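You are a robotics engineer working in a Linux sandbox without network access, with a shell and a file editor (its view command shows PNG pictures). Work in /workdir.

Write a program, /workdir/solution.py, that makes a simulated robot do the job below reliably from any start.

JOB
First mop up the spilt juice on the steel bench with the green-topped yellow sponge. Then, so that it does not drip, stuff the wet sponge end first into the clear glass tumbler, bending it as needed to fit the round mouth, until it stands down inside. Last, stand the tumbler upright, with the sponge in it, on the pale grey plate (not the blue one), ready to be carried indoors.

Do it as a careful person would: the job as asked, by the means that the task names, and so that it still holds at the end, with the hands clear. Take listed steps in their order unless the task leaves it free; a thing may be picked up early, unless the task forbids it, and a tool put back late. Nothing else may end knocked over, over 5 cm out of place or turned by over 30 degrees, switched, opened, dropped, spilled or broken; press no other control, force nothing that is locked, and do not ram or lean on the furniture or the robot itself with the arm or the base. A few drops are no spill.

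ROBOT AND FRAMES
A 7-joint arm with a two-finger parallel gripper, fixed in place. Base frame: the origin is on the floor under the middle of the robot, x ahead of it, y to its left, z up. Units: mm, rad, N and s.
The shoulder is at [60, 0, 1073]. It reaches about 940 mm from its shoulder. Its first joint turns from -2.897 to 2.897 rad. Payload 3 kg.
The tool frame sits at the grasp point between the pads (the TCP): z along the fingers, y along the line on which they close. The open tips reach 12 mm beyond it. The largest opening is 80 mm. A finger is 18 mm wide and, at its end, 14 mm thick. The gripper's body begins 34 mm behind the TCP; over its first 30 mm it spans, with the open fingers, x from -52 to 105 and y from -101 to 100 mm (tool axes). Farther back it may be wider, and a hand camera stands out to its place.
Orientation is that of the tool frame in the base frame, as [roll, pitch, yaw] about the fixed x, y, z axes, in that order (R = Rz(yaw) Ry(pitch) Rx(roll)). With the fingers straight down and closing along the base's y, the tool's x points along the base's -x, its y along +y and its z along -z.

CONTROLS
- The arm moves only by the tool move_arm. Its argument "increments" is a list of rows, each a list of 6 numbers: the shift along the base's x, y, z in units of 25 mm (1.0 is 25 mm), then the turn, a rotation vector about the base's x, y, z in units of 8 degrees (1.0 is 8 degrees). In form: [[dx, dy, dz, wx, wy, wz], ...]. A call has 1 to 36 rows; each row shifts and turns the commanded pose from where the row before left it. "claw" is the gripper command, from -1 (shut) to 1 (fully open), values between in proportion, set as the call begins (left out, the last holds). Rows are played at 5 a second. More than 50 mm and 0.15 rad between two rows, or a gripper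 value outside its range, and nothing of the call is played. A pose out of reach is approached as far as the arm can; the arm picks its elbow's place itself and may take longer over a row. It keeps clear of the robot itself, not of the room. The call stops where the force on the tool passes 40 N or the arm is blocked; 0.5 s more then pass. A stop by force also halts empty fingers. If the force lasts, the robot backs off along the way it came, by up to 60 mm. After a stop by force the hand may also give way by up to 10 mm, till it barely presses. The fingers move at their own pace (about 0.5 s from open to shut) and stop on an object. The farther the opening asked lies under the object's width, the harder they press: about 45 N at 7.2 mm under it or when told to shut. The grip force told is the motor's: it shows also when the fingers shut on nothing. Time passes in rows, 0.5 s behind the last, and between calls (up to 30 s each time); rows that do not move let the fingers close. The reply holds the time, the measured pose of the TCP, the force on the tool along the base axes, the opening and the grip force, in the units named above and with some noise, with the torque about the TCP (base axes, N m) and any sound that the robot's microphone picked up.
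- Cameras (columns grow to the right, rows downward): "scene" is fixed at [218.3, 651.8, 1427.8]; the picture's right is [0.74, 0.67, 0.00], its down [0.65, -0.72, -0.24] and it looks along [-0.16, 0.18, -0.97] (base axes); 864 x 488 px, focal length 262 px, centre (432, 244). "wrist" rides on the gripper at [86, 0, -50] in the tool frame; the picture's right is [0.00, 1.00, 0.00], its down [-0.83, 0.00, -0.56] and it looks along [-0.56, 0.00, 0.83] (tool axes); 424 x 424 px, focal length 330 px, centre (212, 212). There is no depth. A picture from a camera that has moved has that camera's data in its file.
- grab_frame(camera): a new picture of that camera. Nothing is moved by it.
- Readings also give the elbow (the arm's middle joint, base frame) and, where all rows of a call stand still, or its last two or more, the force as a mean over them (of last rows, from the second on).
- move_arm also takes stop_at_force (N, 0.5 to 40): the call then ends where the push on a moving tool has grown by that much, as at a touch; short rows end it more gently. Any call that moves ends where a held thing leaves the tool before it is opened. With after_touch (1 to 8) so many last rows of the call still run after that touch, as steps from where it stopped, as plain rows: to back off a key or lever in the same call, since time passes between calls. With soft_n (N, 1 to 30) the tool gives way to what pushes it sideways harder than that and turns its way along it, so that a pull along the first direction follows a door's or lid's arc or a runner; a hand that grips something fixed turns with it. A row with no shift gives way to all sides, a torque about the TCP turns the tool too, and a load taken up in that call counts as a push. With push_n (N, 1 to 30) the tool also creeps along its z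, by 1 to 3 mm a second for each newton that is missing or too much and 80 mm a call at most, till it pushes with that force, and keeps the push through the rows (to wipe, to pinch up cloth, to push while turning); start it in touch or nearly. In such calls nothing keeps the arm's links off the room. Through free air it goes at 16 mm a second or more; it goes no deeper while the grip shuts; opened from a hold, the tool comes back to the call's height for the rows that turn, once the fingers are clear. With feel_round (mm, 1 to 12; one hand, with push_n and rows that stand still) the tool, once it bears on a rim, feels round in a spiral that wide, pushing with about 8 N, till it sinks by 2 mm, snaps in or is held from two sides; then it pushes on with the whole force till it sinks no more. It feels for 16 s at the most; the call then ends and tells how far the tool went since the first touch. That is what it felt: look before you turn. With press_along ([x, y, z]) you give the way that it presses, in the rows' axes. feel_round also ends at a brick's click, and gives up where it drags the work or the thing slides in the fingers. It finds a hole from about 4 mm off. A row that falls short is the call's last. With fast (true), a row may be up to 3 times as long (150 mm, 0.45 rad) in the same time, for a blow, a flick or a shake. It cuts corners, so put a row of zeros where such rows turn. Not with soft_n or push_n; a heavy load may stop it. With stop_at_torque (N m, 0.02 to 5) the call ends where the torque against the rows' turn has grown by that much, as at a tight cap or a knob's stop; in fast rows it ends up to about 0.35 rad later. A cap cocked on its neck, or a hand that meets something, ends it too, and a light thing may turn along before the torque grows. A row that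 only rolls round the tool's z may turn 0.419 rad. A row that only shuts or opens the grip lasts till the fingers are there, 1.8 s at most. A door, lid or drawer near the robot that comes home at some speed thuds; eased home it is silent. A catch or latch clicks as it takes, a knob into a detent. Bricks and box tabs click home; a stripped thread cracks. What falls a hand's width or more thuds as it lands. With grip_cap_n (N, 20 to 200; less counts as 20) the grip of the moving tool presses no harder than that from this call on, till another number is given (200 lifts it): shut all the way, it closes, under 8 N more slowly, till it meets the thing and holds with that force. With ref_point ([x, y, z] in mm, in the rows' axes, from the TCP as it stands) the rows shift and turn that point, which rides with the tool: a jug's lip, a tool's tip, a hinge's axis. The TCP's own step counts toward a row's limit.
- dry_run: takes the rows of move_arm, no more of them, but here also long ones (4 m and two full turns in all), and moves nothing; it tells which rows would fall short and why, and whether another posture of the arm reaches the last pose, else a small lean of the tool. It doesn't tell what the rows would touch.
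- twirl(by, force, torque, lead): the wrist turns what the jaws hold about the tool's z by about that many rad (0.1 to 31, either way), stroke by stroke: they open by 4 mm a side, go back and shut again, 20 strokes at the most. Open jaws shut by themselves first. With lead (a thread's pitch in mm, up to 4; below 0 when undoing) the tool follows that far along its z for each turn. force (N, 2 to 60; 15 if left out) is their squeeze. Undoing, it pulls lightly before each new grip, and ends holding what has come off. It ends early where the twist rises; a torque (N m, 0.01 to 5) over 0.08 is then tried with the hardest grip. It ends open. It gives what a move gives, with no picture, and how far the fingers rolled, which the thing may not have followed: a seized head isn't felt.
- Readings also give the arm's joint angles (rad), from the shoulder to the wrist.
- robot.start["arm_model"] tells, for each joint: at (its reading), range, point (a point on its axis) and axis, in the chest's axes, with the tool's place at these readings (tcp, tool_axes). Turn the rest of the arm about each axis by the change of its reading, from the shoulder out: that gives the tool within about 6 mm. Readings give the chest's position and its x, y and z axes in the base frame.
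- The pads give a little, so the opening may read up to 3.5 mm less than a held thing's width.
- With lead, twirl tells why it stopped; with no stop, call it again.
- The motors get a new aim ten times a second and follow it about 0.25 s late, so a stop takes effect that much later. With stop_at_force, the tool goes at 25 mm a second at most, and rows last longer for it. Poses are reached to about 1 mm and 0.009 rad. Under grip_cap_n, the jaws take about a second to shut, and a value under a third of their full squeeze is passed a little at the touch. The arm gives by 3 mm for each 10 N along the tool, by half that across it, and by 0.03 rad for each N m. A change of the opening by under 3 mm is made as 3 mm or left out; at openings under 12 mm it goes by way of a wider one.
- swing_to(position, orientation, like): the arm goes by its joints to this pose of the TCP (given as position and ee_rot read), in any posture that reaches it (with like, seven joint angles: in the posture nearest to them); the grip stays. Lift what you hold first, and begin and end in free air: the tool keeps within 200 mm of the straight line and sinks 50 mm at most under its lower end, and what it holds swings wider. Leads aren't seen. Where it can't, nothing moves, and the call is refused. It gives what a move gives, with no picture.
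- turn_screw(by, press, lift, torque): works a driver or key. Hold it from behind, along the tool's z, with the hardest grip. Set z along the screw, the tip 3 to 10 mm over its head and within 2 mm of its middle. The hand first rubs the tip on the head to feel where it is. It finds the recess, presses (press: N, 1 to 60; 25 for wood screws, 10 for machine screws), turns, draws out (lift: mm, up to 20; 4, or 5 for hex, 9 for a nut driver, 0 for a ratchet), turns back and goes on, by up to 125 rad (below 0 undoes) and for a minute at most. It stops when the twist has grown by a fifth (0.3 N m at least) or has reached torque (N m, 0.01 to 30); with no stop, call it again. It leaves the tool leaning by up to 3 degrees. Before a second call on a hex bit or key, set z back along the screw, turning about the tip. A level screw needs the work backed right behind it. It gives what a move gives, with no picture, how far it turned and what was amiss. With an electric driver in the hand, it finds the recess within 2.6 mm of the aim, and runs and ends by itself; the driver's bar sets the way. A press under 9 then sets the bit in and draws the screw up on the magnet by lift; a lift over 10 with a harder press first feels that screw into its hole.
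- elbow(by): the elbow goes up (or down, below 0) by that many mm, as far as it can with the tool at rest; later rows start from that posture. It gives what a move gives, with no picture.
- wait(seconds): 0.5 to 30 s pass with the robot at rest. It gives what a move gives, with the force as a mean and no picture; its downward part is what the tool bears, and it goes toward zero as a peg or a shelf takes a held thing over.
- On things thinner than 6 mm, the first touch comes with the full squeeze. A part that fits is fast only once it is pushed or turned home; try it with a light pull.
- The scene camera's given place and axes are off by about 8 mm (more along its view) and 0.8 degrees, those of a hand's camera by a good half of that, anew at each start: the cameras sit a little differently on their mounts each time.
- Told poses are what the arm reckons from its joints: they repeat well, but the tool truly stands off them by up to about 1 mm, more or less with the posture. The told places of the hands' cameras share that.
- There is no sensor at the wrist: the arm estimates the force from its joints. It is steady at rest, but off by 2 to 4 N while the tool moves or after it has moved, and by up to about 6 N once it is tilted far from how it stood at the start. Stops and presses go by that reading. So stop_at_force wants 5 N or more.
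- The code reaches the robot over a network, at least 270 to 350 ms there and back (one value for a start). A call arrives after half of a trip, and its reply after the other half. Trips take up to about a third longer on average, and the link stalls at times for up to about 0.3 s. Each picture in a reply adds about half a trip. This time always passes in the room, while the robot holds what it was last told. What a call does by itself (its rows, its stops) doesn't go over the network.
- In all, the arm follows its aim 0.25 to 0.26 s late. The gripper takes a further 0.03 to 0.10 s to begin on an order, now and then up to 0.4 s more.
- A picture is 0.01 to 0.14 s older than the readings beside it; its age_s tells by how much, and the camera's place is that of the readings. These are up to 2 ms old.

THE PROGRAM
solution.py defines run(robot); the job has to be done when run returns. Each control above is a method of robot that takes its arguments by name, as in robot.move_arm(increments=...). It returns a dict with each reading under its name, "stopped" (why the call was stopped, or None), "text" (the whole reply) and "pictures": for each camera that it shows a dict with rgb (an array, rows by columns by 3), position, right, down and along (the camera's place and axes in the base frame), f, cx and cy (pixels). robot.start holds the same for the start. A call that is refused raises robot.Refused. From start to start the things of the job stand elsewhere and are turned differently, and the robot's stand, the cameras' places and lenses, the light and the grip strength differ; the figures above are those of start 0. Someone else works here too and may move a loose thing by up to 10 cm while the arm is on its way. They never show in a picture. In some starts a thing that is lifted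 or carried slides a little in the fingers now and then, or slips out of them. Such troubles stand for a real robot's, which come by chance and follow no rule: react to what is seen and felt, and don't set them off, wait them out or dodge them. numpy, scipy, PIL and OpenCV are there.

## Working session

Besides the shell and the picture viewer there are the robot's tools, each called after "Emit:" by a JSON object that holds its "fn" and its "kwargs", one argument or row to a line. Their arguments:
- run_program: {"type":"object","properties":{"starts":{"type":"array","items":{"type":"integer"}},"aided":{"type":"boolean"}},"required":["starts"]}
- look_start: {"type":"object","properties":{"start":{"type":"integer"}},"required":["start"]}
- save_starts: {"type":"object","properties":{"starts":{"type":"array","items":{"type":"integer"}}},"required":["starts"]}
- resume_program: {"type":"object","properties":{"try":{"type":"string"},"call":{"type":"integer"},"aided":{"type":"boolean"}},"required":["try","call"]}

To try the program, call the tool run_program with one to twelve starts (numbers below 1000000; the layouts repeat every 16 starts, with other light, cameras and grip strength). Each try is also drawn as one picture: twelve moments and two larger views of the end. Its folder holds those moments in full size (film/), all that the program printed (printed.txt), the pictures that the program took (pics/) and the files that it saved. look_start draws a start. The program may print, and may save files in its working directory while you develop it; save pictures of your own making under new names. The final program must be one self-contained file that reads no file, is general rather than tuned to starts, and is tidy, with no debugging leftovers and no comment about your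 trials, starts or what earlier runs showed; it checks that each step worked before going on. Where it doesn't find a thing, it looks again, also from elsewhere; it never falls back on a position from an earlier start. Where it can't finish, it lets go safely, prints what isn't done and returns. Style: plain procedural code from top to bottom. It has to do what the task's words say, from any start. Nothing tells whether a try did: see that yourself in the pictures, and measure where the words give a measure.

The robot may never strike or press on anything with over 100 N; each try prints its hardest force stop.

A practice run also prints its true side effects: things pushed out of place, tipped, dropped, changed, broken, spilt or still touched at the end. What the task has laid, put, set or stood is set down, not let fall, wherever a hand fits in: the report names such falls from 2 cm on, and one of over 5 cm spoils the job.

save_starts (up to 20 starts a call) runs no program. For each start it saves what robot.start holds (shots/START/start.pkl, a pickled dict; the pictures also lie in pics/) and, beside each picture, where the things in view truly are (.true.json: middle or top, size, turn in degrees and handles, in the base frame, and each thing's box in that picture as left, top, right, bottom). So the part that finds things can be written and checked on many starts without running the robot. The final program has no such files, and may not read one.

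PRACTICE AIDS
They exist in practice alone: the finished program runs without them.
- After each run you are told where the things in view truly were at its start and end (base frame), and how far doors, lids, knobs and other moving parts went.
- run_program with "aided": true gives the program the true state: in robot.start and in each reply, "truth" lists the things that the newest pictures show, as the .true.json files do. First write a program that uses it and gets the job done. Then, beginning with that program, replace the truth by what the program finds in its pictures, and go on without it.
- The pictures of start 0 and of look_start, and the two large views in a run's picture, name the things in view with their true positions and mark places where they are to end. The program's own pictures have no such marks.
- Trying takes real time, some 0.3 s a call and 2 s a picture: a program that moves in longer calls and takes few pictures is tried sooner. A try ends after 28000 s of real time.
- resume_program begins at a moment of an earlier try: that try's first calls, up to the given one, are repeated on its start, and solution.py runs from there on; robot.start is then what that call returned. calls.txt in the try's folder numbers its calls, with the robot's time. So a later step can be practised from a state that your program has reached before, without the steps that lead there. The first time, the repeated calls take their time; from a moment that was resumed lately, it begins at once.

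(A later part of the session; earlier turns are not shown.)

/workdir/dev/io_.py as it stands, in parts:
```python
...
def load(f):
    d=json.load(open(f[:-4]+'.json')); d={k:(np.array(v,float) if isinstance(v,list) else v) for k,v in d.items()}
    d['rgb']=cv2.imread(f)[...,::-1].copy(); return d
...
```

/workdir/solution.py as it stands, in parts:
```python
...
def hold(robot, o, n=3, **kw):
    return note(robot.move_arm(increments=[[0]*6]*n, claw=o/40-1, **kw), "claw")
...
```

View /workdir/pics/m.png

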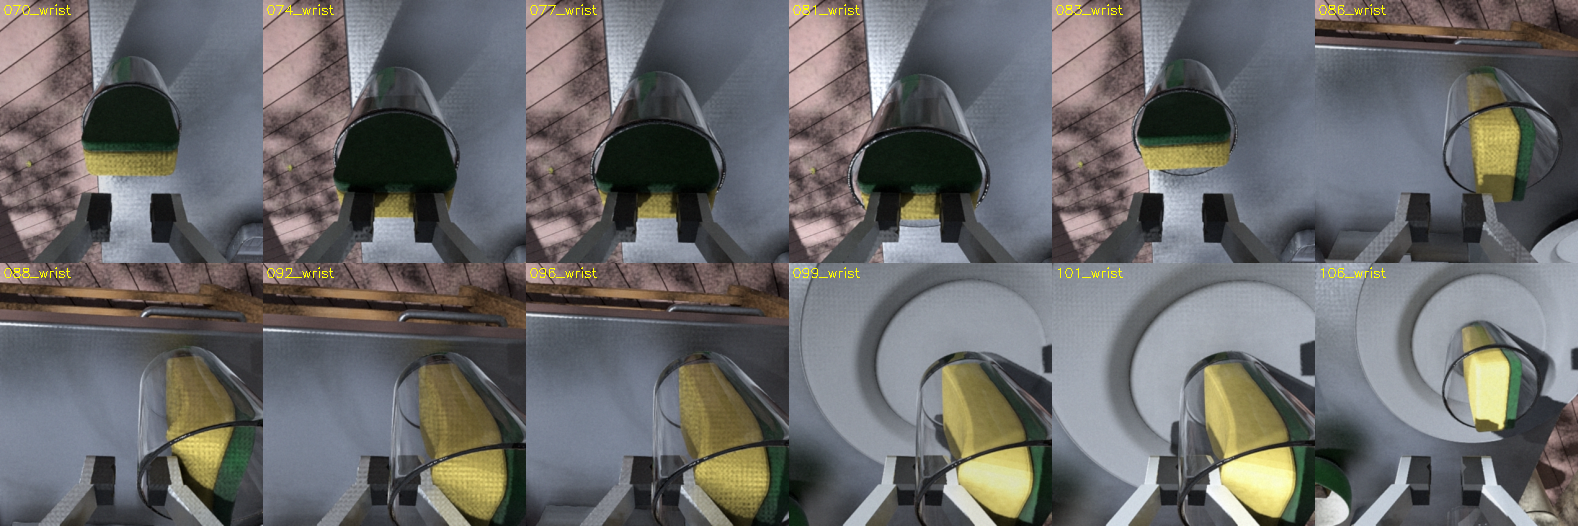

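```bash
cd /workdir; cat > dev/kin.py <<'EOF'
import numpy as np, pickle, json, time
from scipy.spatial.transform import Rotation as Rot
def rot(axis, a):
    x, y, z = axis
    K = np.array([[0, -z, y], [z, 0, -x], [-y, x, 0]])
    return np.eye(3) + np.sin(a) * K + (1 - np.cos(a)) * K @ K
def axes(az, tilt, roll=0.0):
    return Rot.from_euler("ZYX", [az, -tilt, 180 + roll], degrees=True).as_matrix()
def make_arm(start):
    m = start["arm_model"]; c = np.array(start["chest position"], float)
    ax = np.array(m["axis"], float)
    return dict(at=np.array(m["at"]), range=np.array(m["range"]), point=np.array(m["point"]) + c, axis=ax / np.linalg.norm(ax, axis=1)[:, None],
                tcp=np.array(m["tcp"]) + c, R=np.array(m["tool_axes"]).T)
def forward(arm, q):
    R, t = np.eye(3), np.zeros(3); P = []; A = []
    for p, a, d in zip(arm["point"], arm["axis"], q - arm["at"]):
        P.append(R @ p + t); A.append(R @ a)
        Q = rot(a, d); t = t + R @ (p - Q @ p); R = R @ Q
    return R @ arm["tcp"] + t, R @ arm["R"], np.array(P), np.array(A)
def inverse(arm, p, az, tilt, roll=0.0):
    R = axes(az, tilt, roll)
    b = np.arctan2(p[1], p[0] - 60)
    q = np.array([b, 0.3, 0, 1.7, 0, 1.2, b - np.radians(az) - np.pi])
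    lo, hi = arm["range"].T
    q = np.clip(q, lo, hi)
    for i in range(40):
        pp, RR, P, A = forward(arm, q)
        e = np.r_[(p - pp) / 300, Rot.from_matrix(R @ RR.T).as_rotvec()]
        if np.linalg.norm(e) < 1e-3: break
        J = np.vstack([np.cross(A, pp - P).T / 300, A.T]) * [1, 1, 0.5, 1, 1, 1, 1]
        dq = J.T @ np.linalg.solve(J @ J.T + 1e-3 * np.eye(6), e) * [1, 1, 0.5, 1, 1, 1, 1]
        q = np.clip(q + dq * min(1, 0.4 / np.abs(dq).max()), lo, hi)
    return q, np.linalg.norm(e), P
if __name__ == "__main__":
    np.set_printoptions(precision=2, suppress=True, linewidth=200)
    st = pickle.load(open("shots/13/start.pkl", "rb")); arm = make_arm(st)
    print(forward(arm, np.array([0.721, 1.054, 0.094, 0.925, 0.368, 1.7, 0.686]))[0])
    print(inverse(arm, np.array([481.9, 537.3, 879.6]), -177.5, 40)[:2])
    print(inverse(arm, np.array([280.6, 486.5, 967.7]), -177.5, -47)[:2])
    for s in range(16):
        T = {t["name"]: t for t in json.load(open(f"shots/{s}/pics/000_scene.true.json"))["things"]}
        C = np.array(T["sponge"]["corners"])[:, :2]; e = [C[1] - C[0], C[2] - C[1]]; e = max(e, key=np.linalg.norm)
        a = np.degrees(np.arctan2(e[1], e[0])) % 180; c = np.array(T["sponge"]["centre"]); c[2] = 882
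        b = np.degrees(np.arctan2(c[1], c[0] - 60))
        print(s, c[:2], "r %.0f arm az %.0f axis %.0f" % (np.hypot(c[0] - 60, c[1]), b, a), "glass d %.0f" % np.linalg.norm(c[:2] - T["tumbler"]["centre"][:2]))
        for az in (a, a - 180, a - 360):
            if not -330 < az - b < 60: continue
            o = []
            for tilt in (-15, 0, 15, 30, 40):
                f = np.array([np.cos(np.radians(az)), np.sin(np.radians(az)), 0])
                off = -30 * np.sign(f[:2] @ (c[:2] - [60, 0]))
                q, e, _ = inverse(arm, c + off * f, az, tilt)
                o.append("%d:%s" % (tilt, "q4=%.2f q7=%.2f" % (q[3], q[6]) if e < 2e-3 else "--"))
            print("    az %.0f" % az, o)
EOF
python3 dev/kin.py
```

```text
[481.37 537.24 879.5 ]
(array([0.75, 1.05, 0.03, 0.92, 0.42, 1.71, 0.67]), np.float64(0.00018604667544566168))
(array([ 1.35,  0.08, -0.04,  2.35, -1.18,  0.85,  2.08]), np.float64(0.08531415801721932))
0 [598. 578.] r 790 arm az 47 axis 21 glass d 343
    az 21 ['-15:--', '0:q4=1.18 q7=-2.67', '15:q4=1.48 q7=-2.53', '30:q4=1.64 q7=-2.20', '40:q4=1.67 q7=-1.80']
    az -159 ['-15:q4=1.48 q7=0.62', '0:q4=1.18 q7=0.47', '15:--', '30:--', '40:--']
1 [564. 498.] r 709 arm az 45 axis 174 glass d 171
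    az -6 ['-15:q4=1.43 q7=-2.37', '0:q4=1.63 q7=-2.22', '15:q4=1.77 q7=-1.94', '30:q4=1.83 q7=-1.55', '40:q4=1.84 q7=-1.26']
    az -186 ['-15:q4=1.77 q7=1.20', '0:q4=1.63 q7=0.92', '15:q4=1.43 q7=0.77', '30:q4=1.17 q7=0.71', '40:q4=0.92 q7=0.72']
2 [543. 576.] r 752 arm az 50 axis 85 glass d 154
    az 85 ['-15:--', '0:--', '15:--', '30:q4=1.78 q7=-3.65', '40:q4=1.84 q7=-3.65']
    az -95 ['-15:q4=1.64 q7=-0.83', '0:q4=1.42 q7=-0.63', '15:q4=1.08 q7=-0.55', '30:--', '40:--']
    az -275 ['-15:--', '0:--', '15:--', '30:q4=1.76 q7=1.88', '40:q4=1.77 q7=1.48']
3 [314. 533.] r 590 arm az 65 axis 143 glass d 140
    az -37 ['-15:q4=2.10 q7=-1.78', '0:q4=2.09 q7=-1.42', '15:q4=2.04 q7=-1.11', '30:q4=1.96 q7=-0.90', '40:q4=1.90 q7=-0.80']
    az -217 ['-15:q4=2.04 q7=2.03', '0:q4=2.09 q7=1.72', '15:q4=2.10 q7=1.36', '30:q4=2.07 q7=1.05', '40:q4=2.04 q7=0.90']
4 [423. 507.] r 624 arm az 54 axis 38 glass d 138
    az 38 ['-15:q4=1.82 q7=-2.90', '0:q4=2.05 q7=-2.84', '15:q4=2.23 q7=-2.65', '30:q4=2.29 q7=-2.00', '40:q4=2.07 q7=-0.66']
    az -142 ['-15:q4=2.23 q7=0.50', '0:q4=2.05 q7=0.30', '15:q4=1.82 q7=0.24', '30:q4=1.54 q7=0.21', '40:q4=1.32 q7=0.21']
5 [556. 620.] r 794 arm az 51 axis 125 glass d 188
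    az -55 ['-15:q4=1.07 q7=-1.50', '0:q4=0.96 q7=-1.32', '15:q4=0.72 q7=-1.20', '30:--', '40:--']
    az -235 ['-15:q4=0.72 q7=1.94', '0:q4=0.95 q7=1.82', '15:q4=1.07 q7=1.64', '30:q4=1.12 q7=1.44', '40:q4=1.12 q7=1.31']
6 [492. 497.] r 659 arm az 49 axis 90 glass d 130
    az 90 ['-15:--', '0:--', '15:--', '30:q4=2.11 q7=-3.65', '40:--']
    az -90 ['-15:q4=2.02 q7=-1.05', '0:q4=1.88 q7=-0.75', '15:q4=1.68 q7=-0.60', '30:q4=1.44 q7=-0.54', '40:q4=1.24 q7=-0.53']
    az -270 ['-15:--', '0:--', '15:q4=2.02 q7=2.08', '30:q4=2.07 q7=1.55', '40:q4=2.07 q7=1.16']
7 [404. 573.] r 668 arm az 59 axis 89 glass d 134
    az 89 ['-15:q4=1.62 q7=-3.58', '0:--', '15:--', '30:q4=2.16 q7=-3.65', '40:q4=2.20 q7=-3.65']
    az -91 ['-15:q4=2.03 q7=-0.79', '0:q4=1.85 q7=-0.54', '15:q4=1.62 q7=-0.44', '30:q4=1.32 q7=-0.40', '40:q4=1.05 q7=-0.41']
8 [685. 610.] r 873 arm az 44 axis 80 glass d 330
    az 80 ['-15:--', '0:--', '15:--', '30:--', '40:--']
    az -100 ['-15:--', '0:--', '15:--', '30:--', '40:--']
    az -280 ['-15:--', '0:--', '15:--', '30:--', '40:q4=1.15 q7=1.88']
9 [392. 533.] r 628 arm az 58 axis 127 glass d 141
    az -53 ['-15:q4=2.01 q7=-1.59', '0:q4=1.96 q7=-1.25', '15:q4=1.87 q7=-0.99', '30:q4=1.75 q7=-0.83', '40:q4=1.66 q7=-0.77']
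    az -233 ['-15:--', '0:q4=1.96 q7=1.90', '15:q4=2.01 q7=1.55', '30:q4=2.01 q7=1.20', '40:q4=2.00 q7=1.01']
10 [568. 588.] r 777 arm az 49 axis 156 glass d 199
    az -24 ['-15:q4=0.97 q7=-1.97', '0:q4=1.12 q7=-1.82', '15:q4=1.21 q7=-1.62', '30:q4=1.25 q7=-1.41', '40:q4=1.25 q7=-1.27']
    az -204 ['-15:q4=1.21 q7=1.52', '0:q4=1.12 q7=1.32', '15:q4=0.97 q7=1.18', '30:q4=0.68 q7=1.12', '40:--']
11 [619. 624.] r 838 arm az 48 axis 107 glass d 182
    az 107 ['-15:--', '0:--', '15:--', '30:--', '40:--']
    az -73 ['-15:q4=0.79 q7=-1.20', '0:--', '15:--', '30:--', '40:--']
    az -253 ['-15:--', '0:--', '15:q4=0.78 q7=1.95', '30:q4=1.01 q7=1.71', '40:q4=1.08 q7=1.53']
12 [405. 483.] r 594 arm az 54 axis 58 glass d 190
    az 58 ['-15:q4=1.95 q7=-3.20', '0:q4=2.17 q7=-3.21', '15:q4=2.35 q7=-3.27', '30:q4=2.48 q7=-3.45', '40:q4=2.53 q7=-3.36']
    az -122 ['-15:q4=2.35 q7=-0.12', '0:q4=2.17 q7=-0.07', '15:q4=1.95 q7=-0.05', '30:q4=1.68 q7=-0.05', '40:q4=1.48 q7=-0.05']
13 [451. 536.] r 663 arm az 54 axis 3 glass d 175
    az 3 ['-15:q4=1.68 q7=-2.39', '0:q4=1.84 q7=-2.21', '15:q4=1.96 q7=-1.89', '30:q4=2.00 q7=-1.45', '40:q4=2.00 q7=-1.15']
    az -177 ['-15:q4=1.96 q7=1.25', '0:q4=1.84 q7=0.93', '15:q4=1.68 q7=0.75', '30:q4=1.47 q7=0.67', '40:q4=1.31 q7=0.65']
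14 [399. 517.] r 618 arm az 57 axis 51 glass d 151
    az 51 ['-15:q4=1.84 q7=-3.06', '0:q4=2.08 q7=-3.04', '15:q4=2.27 q7=-2.97', '30:q4=2.39 q7=-2.73', '40:q4=2.44 q7=-2.78']
    az -129 ['-15:q4=2.27 q7=0.17', '0:q4=2.08 q7=0.10', '15:q4=1.84 q7=0.08', '30:q4=1.56 q7=0.07', '40:q4=1.33 q7=0.07']
15 [577. 598.] r 791 arm az 49 axis 179 glass d 250
    az -1 ['-15:q4=0.52 q7=-2.30', '0:q4=1.10 q7=-2.23', '15:q4=1.33 q7=-2.03', '30:q4=1.46 q7=-1.72', '40:q4=1.50 q7=-1.47']
    az -181 ['-15:q4=1.33 q7=1.11', '0:q4=1.10 q7=0.91', '15:q4=0.49 q7=0.84', '30:--', '40:--']
```

```bash
cd /workdir; cat > dev/motion.py <<'EOF'
import cv2
import numpy as np
from scipy import ndimage
from scipy.optimize import least_squares
from scipy.spatial.transform import Rotation

UP = np.array([0.0, 0.0, 1.0])
LENS_AT = np.array([86.0, 0.0, -50.0])
LENS_AXES = np.array([[0.0, -0.8283, -0.5603], [1.0, 0.0, 0.0], [0.0, -0.5603, 0.8283]])

state = {}


def wrap(degrees):
    return (degrees + 180.0) % 360.0 - 180.0


def heading(degrees):
    return np.array([np.cos(np.radians(degrees)), np.sin(np.radians(degrees)), 0.0])


def bearing(point):
    """Direction of a point as seen from the shoulder, in degrees."""
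    offset = np.asarray(point[:2]) - state["arm"]["point"][0, :2]
    return np.degrees(np.arctan2(offset[1], offset[0]))


def axes(pose):
    return Rotation.from_euler("ZYX", [pose[3], -pose[4], 180.0 + pose[5]], degrees=True).as_matrix()


def shifted(pose, shift):
    return np.r_[pose[:3] + shift, pose[3:]]


def at_height(pose, z):
    return np.r_[pose[:2], z, pose[3:]]


def forward(q):
    arm = state["arm"]
    turn, shift, points, hinges = np.eye(3), np.zeros(3), [], []
    for point, axis, angle in zip(arm["point"], arm["axis"], q - arm["at"]):
        points.append(turn @ point + shift)
        hinges.append(turn @ axis)
        step = cv2.Rodrigues(axis * angle)[0]
        shift = shift + turn @ (point - step @ point)
        turn = turn @ step
    return turn @ arm["tcp"] + shift, turn @ arm["tool"], np.array(points), np.array(hinges)


def solve(pose, q):
    """Joint angles for a pose, found from q on, and how awkward they are (1 or more: not usable)."""
    low, high = state["arm"]["range"].T
    goal, weight = axes(pose), np.array([1, 1, 0.5, 1, 1, 1, 1])
    for _ in range(25):
        tcp, tool, points, hinges = forward(q)
        error = np.r_[(pose[:3] - tcp) / 300, cv2.Rodrigues(goal @ tool.T)[0].ravel()]
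        if np.linalg.norm(error) < 2e-3:
            room = min((q - low).min() / 0.35, (high - q).min() / 0.35, (q[3] - 0.6) / 0.5, (q[5] - 0.2) / 0.4)
            return q, float(np.clip(1 - room, 0, 1))
        jacobian = np.vstack([np.cross(hinges, tcp - points).T / 300, hinges.T]) * weight
        step = weight * (jacobian.T @ np.linalg.solve(jacobian @ jacobian.T + 1e-3 * np.eye(6), error))
        q = np.clip(q + step * min(1.0, 0.4 / np.abs(step).max()), low, high)
    return q, 1.0 + np.linalg.norm(error)


def strain(*poses):
    """How awkward a short run of poses is in the best elbow-up posture."""
    turn = np.radians(bearing(poses[0]))
    roll = np.radians(wrap(np.degrees(turn) - poses[0][3] - 135.0) - 45.0)
    best = np.inf
    for seed in [roll] + [roll - np.sign(roll) * 2 * np.pi] * int(abs(roll + 0.785) > 2.2):
        q, worst = np.clip([turn, 0.4, 0, 1.7, 0, 1.2, seed], *state["arm"]["range"].T), 0.0
        for pose in poses:
            q, cost = solve(pose, q)
            worst = max(worst, cost)
        best = min(best, worst)
    return best


def note(reply):
    """Keeps the newest readings and the pose that the arm is told to hold."""
    roll, pitch, yaw = np.degrees(reply["ee_rot"])
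    pose = np.r_[reply["position"], yaw, -pitch, wrap(roll - 180.0)]
    state.update(reply=reply, pose=pose)
    if reply["stopped"] or "aim" not in state or np.linalg.norm(state["aim"][:3] - pose[:3]) > 6:
        state["aim"] = pose
    return reply


def unwound(start, goal):
    """The goal with its heading counted the way round that the wrist can turn."""
    turn = wrap(goal[3] - start[3])
    options = []
    for extra in (0.0, -np.sign(turn) * 360.0) if abs(turn) > 20 else (0.0,):
        end = np.r_[goal[:3], start[3] + turn + extra, goal[4:]]
        q, costs = np.array(state["reply"]["joint angles"]), []
        if abs(turn) > 20:
            for pose in np.linspace(start, end, 9)[1:]:
                q, cost = solve(pose, q)
                costs.append(cost)
        options.append((max(costs, default=0) + sum(costs[-1:]) + abs(extra) / 3600, end))
    return min(options, key=lambda option: option[0])[1]


def move(*goals, speed=180.0, **options):
    """Moves through poses on straight legs, easing in and out. False if a call was stopped."""
    start, rows = state["aim"], []
    for goal in goals:
        goal = unwound(start, np.asarray(goal, float))
        seconds = max(np.linalg.norm(goal[:3] - start[:3]) / speed, np.linalg.norm(goal[3:] - start[3:]) / 32.0)
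        share = np.linspace(0, 1, int(np.ceil(seconds * 5)) + 3)[1:-1]
        steps = np.minimum(1.0, np.minimum(share, 1 - share) * (len(share) + 1) / 3)
        for share in np.r_[np.cumsum(steps) / steps.sum()]:
            rows.append(start + share * (goal - start))
        start = goal
    for first in range(0, len(rows), 36):
        poses = [state["aim"]] + rows[first:first + 36]
        increments = [list((b[:3] - a[:3]) / 25) + list(Rotation.from_matrix(axes(b) @ axes(a).T).as_rotvec(degrees=True) / 8)
                      for a, b in zip(poses, poses[1:])]
        state["aim"] = poses[-1]
        if note(state["robot"].move_arm(increments=increments, **options))["stopped"]:
            return False
    return True


def grip(opening, rows=3, **options):
    return note(state["robot"].move_arm(increments=[[0.0] * 6] * rows, claw=opening / 40.0 - 1.0, **options))


def view_pose(target, distance, az, tilt, pixel=(212, 190)):
    """The pose from which the wrist camera shows the target at that pixel and distance."""
    pose = np.array([0, 0, 0, az, tilt, 0], float)
    sight = np.array([(pixel[0] - 212) / 330, (pixel[1] - 212) / 330, 1.0])
    pose[:3] = target - axes(pose) @ (LENS_AT + LENS_AXES @ sight / np.linalg.norm(sight) * distance)
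    return pose


def begin(robot):
    model, chest = robot.start["arm_model"], np.array(robot.start["chest position"], float)
    hinges = np.array(model["axis"], float)
    state.clear()
    state.update(robot=robot, arm=dict(
        at=np.array(model["at"]), range=np.array(model["range"]), point=np.array(model["point"]) + chest,
        axis=hinges / np.linalg.norm(hinges, axis=1, keepdims=True), tcp=np.array(model["tcp"]) + chest,
        tool=Rotation.from_matrix(np.array(model["tool_axes"]).T).as_matrix()))
    note(robot.start)
EOF
cat > dev/e6.py <<'EOF'
import pickle
def run(robot):
    begin(robot)
    T = {t["name"]: t for t in robot.start["truth"]}
    data = []
    def snap(tag):
        r = robot.grab_frame(camera="wrist")
        data.append(dict(tag=tag, cam=r["pictures"]["wrist"], pose=state["pose"], aim=state["aim"], truth=r["truth"], reply={k: v for k, v in state["reply"].items() if k not in ("pictures", "truth")}))
        T.update({t["name"]: t for t in r["truth"]})
    for b in (95, 68, 42):
        move(np.r_[np.array([60, 0, 1230]) + 520 * heading(b), b - 180, 10, 0]); snap("survey")
    g = np.r_[T["tumbler"]["centre"][:2], 950]; b = bearing(g)
    for az, tilt, d, px in ((-190, 5, 260, (212, 150)), (-100, 20, 180, (212, 200)), (-15, 35, 250, (150, 150)), (-60, 5, 170, (260, 170)), (-150, 15, 200, (130, 200))):
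        p = view_pose(g, d, b + az, tilt, px)
        s = strain(p)
        if s >= 1: print("skip", az); continue
        move(p); snap("rim")
    c = np.r_[T["sponge"]["centre"][:2], 892]; b = bearing(c)
    move(view_pose(c, 300, b - 180, -5)); snap("sponge")
    c = np.r_[T["serving plate"]["centre"][:2], 880]; b = bearing(c)
    move(view_pose(c, 400, b - 180, 5, (212, 170))); snap("plate")
    c = np.array([130, 520, 860])
    move(view_pose(c, 300, -90, 15)); snap("spill")
    pickle.dump(data, open("data.pkl", "wb"))
EOF
cat dev/motion.py dev/e6.py > solution.py
```

```text
(no output)
```

Emit:
{"fn": "run_program", "kwargs": {
  "starts": [0,1,2,3,4,5,6,7],
  "aided": true
}}

```text
start 0: the program ran to its end; ended at 41 s after 22 calls; force stops 0; side effects: none; picture: runs/007_start0/film.png
truly, at the start (base frame, mm): sponge middle [598.0, 578.0, 876.0]; glass top [285.0, 437.0, 872.0], turned -97.0 degrees; tumbler middle [285.0, 437.0, 906.0], turned -97.0 degrees; serving plate middle [8.0, 771.0, 872.0], turned 78.0 degrees
truly, at the end (base frame, mm): sponge middle [598.0, 578.0, 876.0]; glass top [285.0, 437.0, 872.0], turned -97.0 degrees; tumbler middle [285.0, 437.0, 906.0], turned -97.0 degrees; serving plate middle [8.0, 771.0, 872.0], turned 78.0 degrees; smoker box lid middle [380.0, 736.0, 908.0], turned to -0.0 degrees (shut 0.0, open 110.0); smoker box middle [380.0, 740.0, 883.0], turned 0.0 degrees
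truly, parts that move: smoker box lid turns from 0 (shut) to 110 (open) degrees: -0 at the start, -0 to -0 on the way, -0 at the end; left bench drawer slides from 0 (shut) to 380 (open) mm: 0 at the start, 0 to 0 on the way, 0 at the end

start 1: the program ran to its end; ended at 36 s after 18 calls; force stops 0; side effects: none; picture: runs/007_start1/film.png
truly, at the start (base frame, mm): sponge middle [564.0, 498.0, 876.0]; tumbler middle [450.0, 626.0, 906.0], turned -25.0 degrees; serving plate middle [147.0, 737.0, 872.0], turned -178.0 degrees
truly, at the end (base frame, mm): serving plate middle [147.0, 737.0, 872.0], turned -178.0 degrees
truly, parts that move: smoker box lid turns from 0 (shut) to 110 (open) degrees: -0 at the start, -0 to -0 on the way, -0 at the end; left bench drawer slides from 0 (shut) to 380 (open) mm: 0 at the start, 0 to 0 on the way, 0 at the end
skip -190
skip -150

start 2: the program ran to its end; ended at 40 s after 22 calls; force stops 0; side effects: none; picture: runs/007_start2/film.png
truly, at the start (base frame, mm): sponge middle [543.0, 576.0, 876.0]; glass top [393.0, 611.0, 872.0], turned 97.0 degrees; tumbler middle [393.0, 611.0, 906.0], turned 97.0 degrees; serving plate middle [80.0, 700.0, 872.0], turned 0.0 degrees
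truly, at the end (base frame, mm): sponge middle [543.0, 576.0, 876.0]; glass top [393.0, 611.0, 872.0], turned 97.0 degrees; tumbler middle [393.0, 611.0, 906.0], turned 97.0 degrees; serving plate middle [80.0, 700.0, 872.0], turned 0.0 degrees; left bench drawer middle [300.0, 637.0, 736.0], slid to 0.0 (shut 0.0, open 380.0); smoker box lid middle [430.0, 736.0, 908.0], turned to -0.0 degrees (shut 0.0, open 110.0); smoker box middle [430.0, 740.0, 883.0], turned 0.0 degrees
truly, parts that move: smoker box lid turns from 0 (shut) to 110 (open) degrees: -0 at the start, -0 to -0 on the way, -0 at the end; left bench drawer slides from 0 (shut) to 380 (open) mm: 0 at the start, 0 to 0 on the way, 0 at the end

start 3: the program ran to its end; ended at 39 s after 22 calls; force stops 0; side effects: none; picture: runs/007_start3/film.png
truly, at the start (base frame, mm): sponge middle [314.0, 533.0, 876.0]; glass top [428.0, 614.0, 872.0], turned 179.0 degrees; tumbler middle [428.0, 614.0, 906.0], turned 179.0 degrees; serving plate middle [77.0, 857.0, 872.0], turned 85.0 degrees
truly, at the end (base frame, mm): sponge middle [314.0, 533.0, 876.0]; glass top [428.0, 614.0, 872.0], turned 179.0 degrees; tumbler middle [428.0, 614.0, 906.0], turned 179.0 degrees; serving plate middle [77.0, 857.0, 872.0], turned 85.0 degrees; smoker box lid middle [430.0, 786.0, 908.0], turned to -0.0 degrees (shut 0.0, open 110.0)
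truly, parts that move: smoker box lid turns from 0 (shut) to 110 (open) degrees: -0 at the start, -0 to -0 on the way, -0 at the end; left bench drawer slides from 0 (shut) to 380 (open) mm: 0 at the start, 0 to 0 on the way, 0 at the end

start 4: the program ran to its end; ended at 41 s after 22 calls; force stops 0; side effects: none; picture: runs/007_start4/film.png
truly, at the start (base frame, mm): sponge middle [423.0, 507.0, 876.0]; glass top [298.0, 565.0, 872.0], turned 67.0 degrees; tumbler middle [298.0, 565.0, 906.0], turned 67.0 degrees; serving plate middle [60.0, 731.0, 872.0], turned 4.0 degrees
truly, at the end (base frame, mm): sponge middle [423.0, 507.0, 876.0]; glass top [298.0, 565.0, 872.0], turned 67.0 degrees; tumbler middle [298.0, 565.0, 906.0], turned 67.0 degrees; serving plate middle [60.0, 731.0, 872.0], turned 4.0 degrees; smoker box lid middle [430.0, 736.0, 908.0], turned to -0.0 degrees (shut 0.0, open 110.0); smoker box middle [430.0, 740.0, 883.0], turned 0.0 degrees
truly, parts that move: smoker box lid turns from 0 (shut) to 110 (open) degrees: -0 at the start, -0 to -0 on the way, -0 at the end; left bench drawer slides from 0 (shut) to 380 (open) mm: 0 at the start, 0 to 0 on the way, 0 at the end

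start 5: the program ran to its end; ended at 36 s after 18 calls; force stops 0; side effects: none; picture: runs/007_start5/film.png
truly, at the start (base frame, mm): sponge middle [556.0, 620.0, 876.0]; glass top [377.0, 679.0, 872.0], turned 138.0 degrees; tumbler middle [377.0, 679.0, 906.0], turned 138.0 degrees; serving plate middle [80.0, 800.0, 872.0], turned 0.0 degrees
truly, at the end (base frame, mm): sponge middle [556.0, 620.0, 876.0]; glass top [377.0, 679.0, 872.0], turned 138.0 degrees; tumbler middle [377.0, 679.0, 906.0], turned 138.0 degrees; serving plate middle [80.0, 800.0, 872.0], turned 0.0 degrees; left bench drawer middle [300.0, 737.0, 736.0], slid to 0.0 (shut 0.0, open 380.0)
truly, parts that move: smoker box lid turns from 0 (shut) to 110 (open) degrees: -0 at the start, -0 to -0 on the way, -0 at the end; left bench drawer slides from 0 (shut) to 380 (open) mm: 0 at the start, 0 to 0 on the way, 0 at the end
skip -190
skip -150

start 6: the program ran to its end; ended at 42 s after 22 calls; force stops 0; side effects: none; picture: runs/007_start6/film.png
truly, at the start (base frame, mm): sponge middle [492.0, 497.0, 876.0]; glass top [367.0, 534.0, 872.0], turned 69.0 degrees; tumbler middle [367.0, 534.0, 906.0], turned 69.0 degrees; serving plate middle [-6.0, 745.0, 872.0], turned 0.0 degrees
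truly, at the end (base frame, mm): sponge middle [492.0, 497.0, 876.0]; tumbler middle [367.0, 534.0, 906.0], turned 69.0 degrees; serving plate middle [-6.0, 745.0, 872.0], turned 0.0 degrees; smoker box lid middle [380.0, 736.0, 908.0], turned to -0.0 degrees (shut 0.0, open 110.0); smoker box middle [380.0, 740.0, 883.0], turned 0.0 degrees
truly, parts that move: smoker box lid turns from 0 (shut) to 110 (open) degrees: -0 at the start, -0 to -0 on the way, -0 at the end; left bench drawer slides from 0 (shut) to 380 (open) mm: 0 at the start, 0 to 0 on the way, 0 at the end

start 7: the program ran to its end; ended at 40 s after 22 calls; force stops 0; side effects: none; picture: runs/007_start7/film.png
truly, at the start (base frame, mm): sponge middle [404.0, 573.0, 876.0]; glass top [282.0, 518.0, 872.0], turned -130.0 degrees; tumbler middle [282.0, 518.0, 906.0], turned -130.0 degrees; serving plate middle [45.0, 747.0, 872.0], turned -93.0 degrees; smoker box lid middle [430.0, 786.0, 908.0], turned to -0.0 degrees (shut 0.0, open 110.0)
truly, at the end (base frame, mm): sponge middle [404.0, 573.0, 876.0]; glass top [282.0, 518.0, 872.0], turned -130.0 degrees; tumbler middle [282.0, 518.0, 906.0], turned -130.0 degrees; serving plate middle [45.0, 747.0, 872.0], turned -93.0 degrees; left bench drawer middle [300.0, 687.0, 736.0], slid to 0.0 (shut 0.0, open 380.0); smoker box lid middle [430.0, 786.0, 908.0], turned to -0.0 degrees (shut 0.0, open 110.0)
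truly, parts that move: smoker box lid turns from 0 (shut) to 110 (open) degrees: -0 at the start, -0 to -0 on the way, -0 at the end; left bench drawer slides from 0 (shut) to 380 (open) mm: 0 at the start, 0 to 0 on the way, 0 at the end
```

Emit:
{"fn": "run_program", "kwargs": {
  "starts": [24,25,26,27,28,29,30,31],
  "aided": true
}}

```text
start 24: the program ran to its end; ended at 42 s after 22 calls; force stops 0; side effects: none; picture: runs/008_start24/film.png
truly, at the start (base frame, mm): sponge middle [685.0, 610.0, 876.0]; glass top [355.0, 621.0, 872.0], turned 174.0 degrees; tumbler middle [355.0, 621.0, 906.0], turned 174.0 degrees; serving plate middle [76.0, 821.0, 872.0], turned 169.0 degrees
truly, at the end (base frame, mm): sponge middle [685.0, 610.0, 876.0]; glass top [355.0, 621.0, 872.0], turned 174.0 degrees; tumbler middle [355.0, 621.0, 906.0], turned 174.0 degrees; serving plate middle [76.0, 821.0, 872.0], turned 169.0 degrees; smoker box lid middle [430.0, 786.0, 908.0], turned to -0.0 degrees (shut 0.0, open 110.0)
truly, parts that move: smoker box lid turns from 0 (shut) to 110 (open) degrees: -0 at the start, -0 to -0 on the way, -0 at the end; left bench drawer slides from 0 (shut) to 380 (open) mm: 0 at the start, 0 to 0 on the way, 0 at the end

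start 25: the program ran to its end; ended at 41 s after 22 calls; force stops 0; side effects: none; picture: runs/008_start25/film.png
truly, at the start (base frame, mm): sponge middle [392.0, 533.0, 876.0]; glass top [343.0, 665.0, 872.0], turned -148.0 degrees; tumbler middle [343.0, 665.0, 906.0], turned -148.0 degrees; serving plate middle [102.0, 757.0, 872.0], turned -91.0 degrees
truly, at the end (base frame, mm): sponge middle [392.0, 533.0, 876.0]; glass top [343.0, 665.0, 872.0], turned -148.0 degrees; tumbler middle [343.0, 665.0, 906.0], turned -148.0 degrees; serving plate middle [102.0, 757.0, 872.0], turned -91.0 degrees; smoker box lid middle [430.0, 786.0, 908.0], turned to -0.0 degrees (shut 0.0, open 110.0)
truly, parts that move: smoker box lid turns from 0 (shut) to 110 (open) degrees: -0 at the start, -0 to -0 on the way, -0 at the end; left bench drawer slides from 0 (shut) to 380 (open) mm: 0 at the start, 0 to 0 on the way, 0 at the end

start 26: the program ran to its end; ended at 42 s after 22 calls; force stops 0; side effects: none; picture: runs/008_start26/film.png
truly, at the start (base frame, mm): sponge middle [568.0, 588.0, 876.0]; glass top [370.0, 604.0, 872.0], turned 165.0 degrees; tumbler middle [370.0, 604.0, 906.0], turned 165.0 degrees; serving plate middle [78.0, 775.0, 872.0], turned -91.0 degrees
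truly, at the end (base frame, mm): sponge middle [568.0, 588.0, 876.0]; glass top [370.0, 604.0, 872.0], turned 165.0 degrees; tumbler middle [370.0, 604.0, 906.0], turned 165.0 degrees; serving plate middle [78.0, 775.0, 872.0], turned -91.0 degrees; smoker box lid middle [430.0, 786.0, 908.0], turned to -0.0 degrees (shut 0.0, open 110.0)
truly, parts that move: smoker box lid turns from 0 (shut) to 110 (open) degrees: -0 at the start, -0 to -0 on the way, -0 at the end; left bench drawer slides from 0 (shut) to 380 (open) mm: 0 at the start, 0 to 0 on the way, 0 at the end

start 27: the program ran to its end; ended at 42 s after 22 calls; force stops 0; side effects: none; picture: runs/008_start27/film.png
truly, at the start (base frame, mm): sponge middle [619.0, 624.0, 876.0]; tumbler middle [462.0, 532.0, 906.0], turned 146.0 degrees; serving plate middle [63.0, 835.0, 872.0], turned -169.0 degrees
truly, at the end (base frame, mm): sponge middle [619.0, 624.0, 876.0]; tumbler middle [462.0, 532.0, 906.0], turned 146.0 degrees; serving plate middle [63.0, 835.0, 872.0], turned -169.0 degrees; left bench drawer middle [300.0, 737.0, 736.0], slid to 0.0 (shut 0.0, open 380.0)
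truly, parts that move: smoker box lid turns from 0 (shut) to 110 (open) degrees: -0 at the start, -0 to -0 on the way, -0 at the end; left bench drawer slides from 0 (shut) to 380 (open) mm: 0 at the start, 0 to 0 on the way, 0 at the end

start 28: the program ran to its end; ended at 43 s after 22 calls; force stops 0; side effects: none; picture: runs/008_start28/film.png
truly, at the start (base frame, mm): sponge middle [405.0, 483.0, 876.0]; glass top [348.0, 664.0, 872.0], turned 173.0 degrees; tumbler middle [348.0, 664.0, 906.0], turned 173.0 degrees; serving plate middle [51.0, 851.0, 872.0], turned -178.0 degrees; smoker box lid middle [430.0, 786.0, 908.0], turned to -0.0 degrees (shut 0.0, open 110.0)
truly, at the end (base frame, mm): sponge middle [405.0, 483.0, 876.0]; glass top [348.0, 664.0, 872.0], turned 173.0 degrees; tumbler middle [348.0, 664.0, 906.0], turned 173.0 degrees; serving plate middle [51.0, 851.0, 872.0], turned -178.0 degrees; smoker box lid middle [430.0, 786.0, 908.0], turned to -0.0 degrees (shut 0.0, open 110.0)
truly, parts that move: smoker box lid turns from 0 (shut) to 110 (open) degrees: -0 at the start, -0 to -0 on the way, -0 at the end; left bench drawer slides from 0 (shut) to 380 (open) mm: 0 at the start, 0 to 0 on the way, 0 at the end

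start 29: the program ran to its end; ended at 41 s after 22 calls; force stops 0; side effects: none; picture: runs/008_start29/film.png
truly, at the start (base frame, mm): sponge middle [451.0, 536.0, 876.0]; glass top [283.0, 487.0, 872.0], turned 103.0 degrees; tumbler middle [283.0, 487.0, 906.0], turned 103.0 degrees; serving plate middle [30.0, 750.0, 872.0], turned 0.0 degrees
truly, at the end (base frame, mm): sponge middle [451.0, 536.0, 876.0]; glass top [283.0, 487.0, 872.0], turned 103.0 degrees; tumbler middle [283.0, 487.0, 906.0], turned 103.0 degrees; serving plate middle [30.0, 750.0, 872.0], turned 0.0 degrees; smoker box lid middle [380.0, 786.0, 908.0], turned to -0.0 degrees (shut 0.0, open 110.0); smoker box middle [380.0, 790.0, 883.0], turned 0.0 degrees
truly, parts that move: smoker box lid turns from 0 (shut) to 110 (open) degrees: -0 at the start, -0 to -0 on the way, -0 at the end

start 30: the program ran to its end; ended at 42 s after 22 calls; force stops 0; side effects: none; picture: runs/008_start30/film.png
truly, at the start (base frame, mm): sponge middle [399.0, 517.0, 876.0]; glass top [360.0, 663.0, 872.0], turned 28.0 degrees; tumbler middle [360.0, 663.0, 906.0], turned 28.0 degrees; serving plate middle [39.0, 851.0, 872.0], turned -7.0 degrees
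truly, at the end (base frame, mm): sponge middle [399.0, 517.0, 876.0]; glass top [360.0, 663.0, 872.0], turned 28.0 degrees; tumbler middle [360.0, 663.0, 906.0], turned 28.0 degrees; serving plate middle [39.0, 851.0, 872.0], turned -7.0 degrees; left bench drawer middle [250.0, 687.0, 736.0], slid to 0.0 (shut 0.0, open 380.0); smoker box lid middle [380.0, 786.0, 908.0], turned to -0.0 degrees (shut 0.0, open 110.0); smoker box middle [380.0, 790.0, 883.0], turned 0.0 degrees
truly, parts that move: smoker box lid turns from 0 (shut) to 110 (open) degrees: -0 at the start, -0 to -0 on the way, -0 at the end; left bench drawer slides from 0 (shut) to 380 (open) mm: 0 at the start, 0 to 0 on the way, 0 at the end

start 31: the program ran to its end; ended at 42 s after 22 calls; force stops 0; side effects: none; picture: runs/008_start31/film.png
truly, at the start (base frame, mm): sponge middle [577.0, 598.0, 876.0]; glass top [327.0, 608.0, 872.0], turned 69.0 degrees; tumbler middle [327.0, 608.0, 906.0], turned 69.0 degrees; serving plate middle [59.0, 815.0, 872.0], turned 106.0 degrees
truly, at the end (base frame, mm): sponge middle [577.0, 598.0, 876.0]; glass top [327.0, 608.0, 872.0], turned 69.0 degrees; tumbler middle [327.0, 608.0, 906.0], turned 69.0 degrees; serving plate middle [59.0, 815.0, 872.0], turned 106.0 degrees; left bench drawer middle [300.0, 737.0, 736.0], slid to 0.0 (shut 0.0, open 380.0)
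truly, parts that move: smoker box lid turns from 0 (shut) to 110 (open) degrees: -0 at the start, -0 to -0 on the way, -0 at the end; left bench drawer slides from 0 (shut) to 380 (open) mm: 0 at the start, 0 to 0 on the way, 0 at the end
```

```bash
cd /workdir; python3 - <<'EOF'
import pickle,cv2,numpy as np,glob
rows=[]
for f in ['007_start0','007_start4','008_start24','008_start28']:
    D=pickle.load(open(f'runs/{f}/data.pkl','rb'))
    ims=[d['cam']['rgb'] for d in D]
    ims=ims[:4]+ims[-5:-4]+ims[-2:]
    rows.append(np.hstack(ims))
im=np.vstack(rows); cv2.imwrite('pics/m.png',cv2.resize(im,None,fx=0.6,fy=0.6,interpolation=cv2.INTER_AREA)[...,::-1])
EOF
```

```text
(no output)
```

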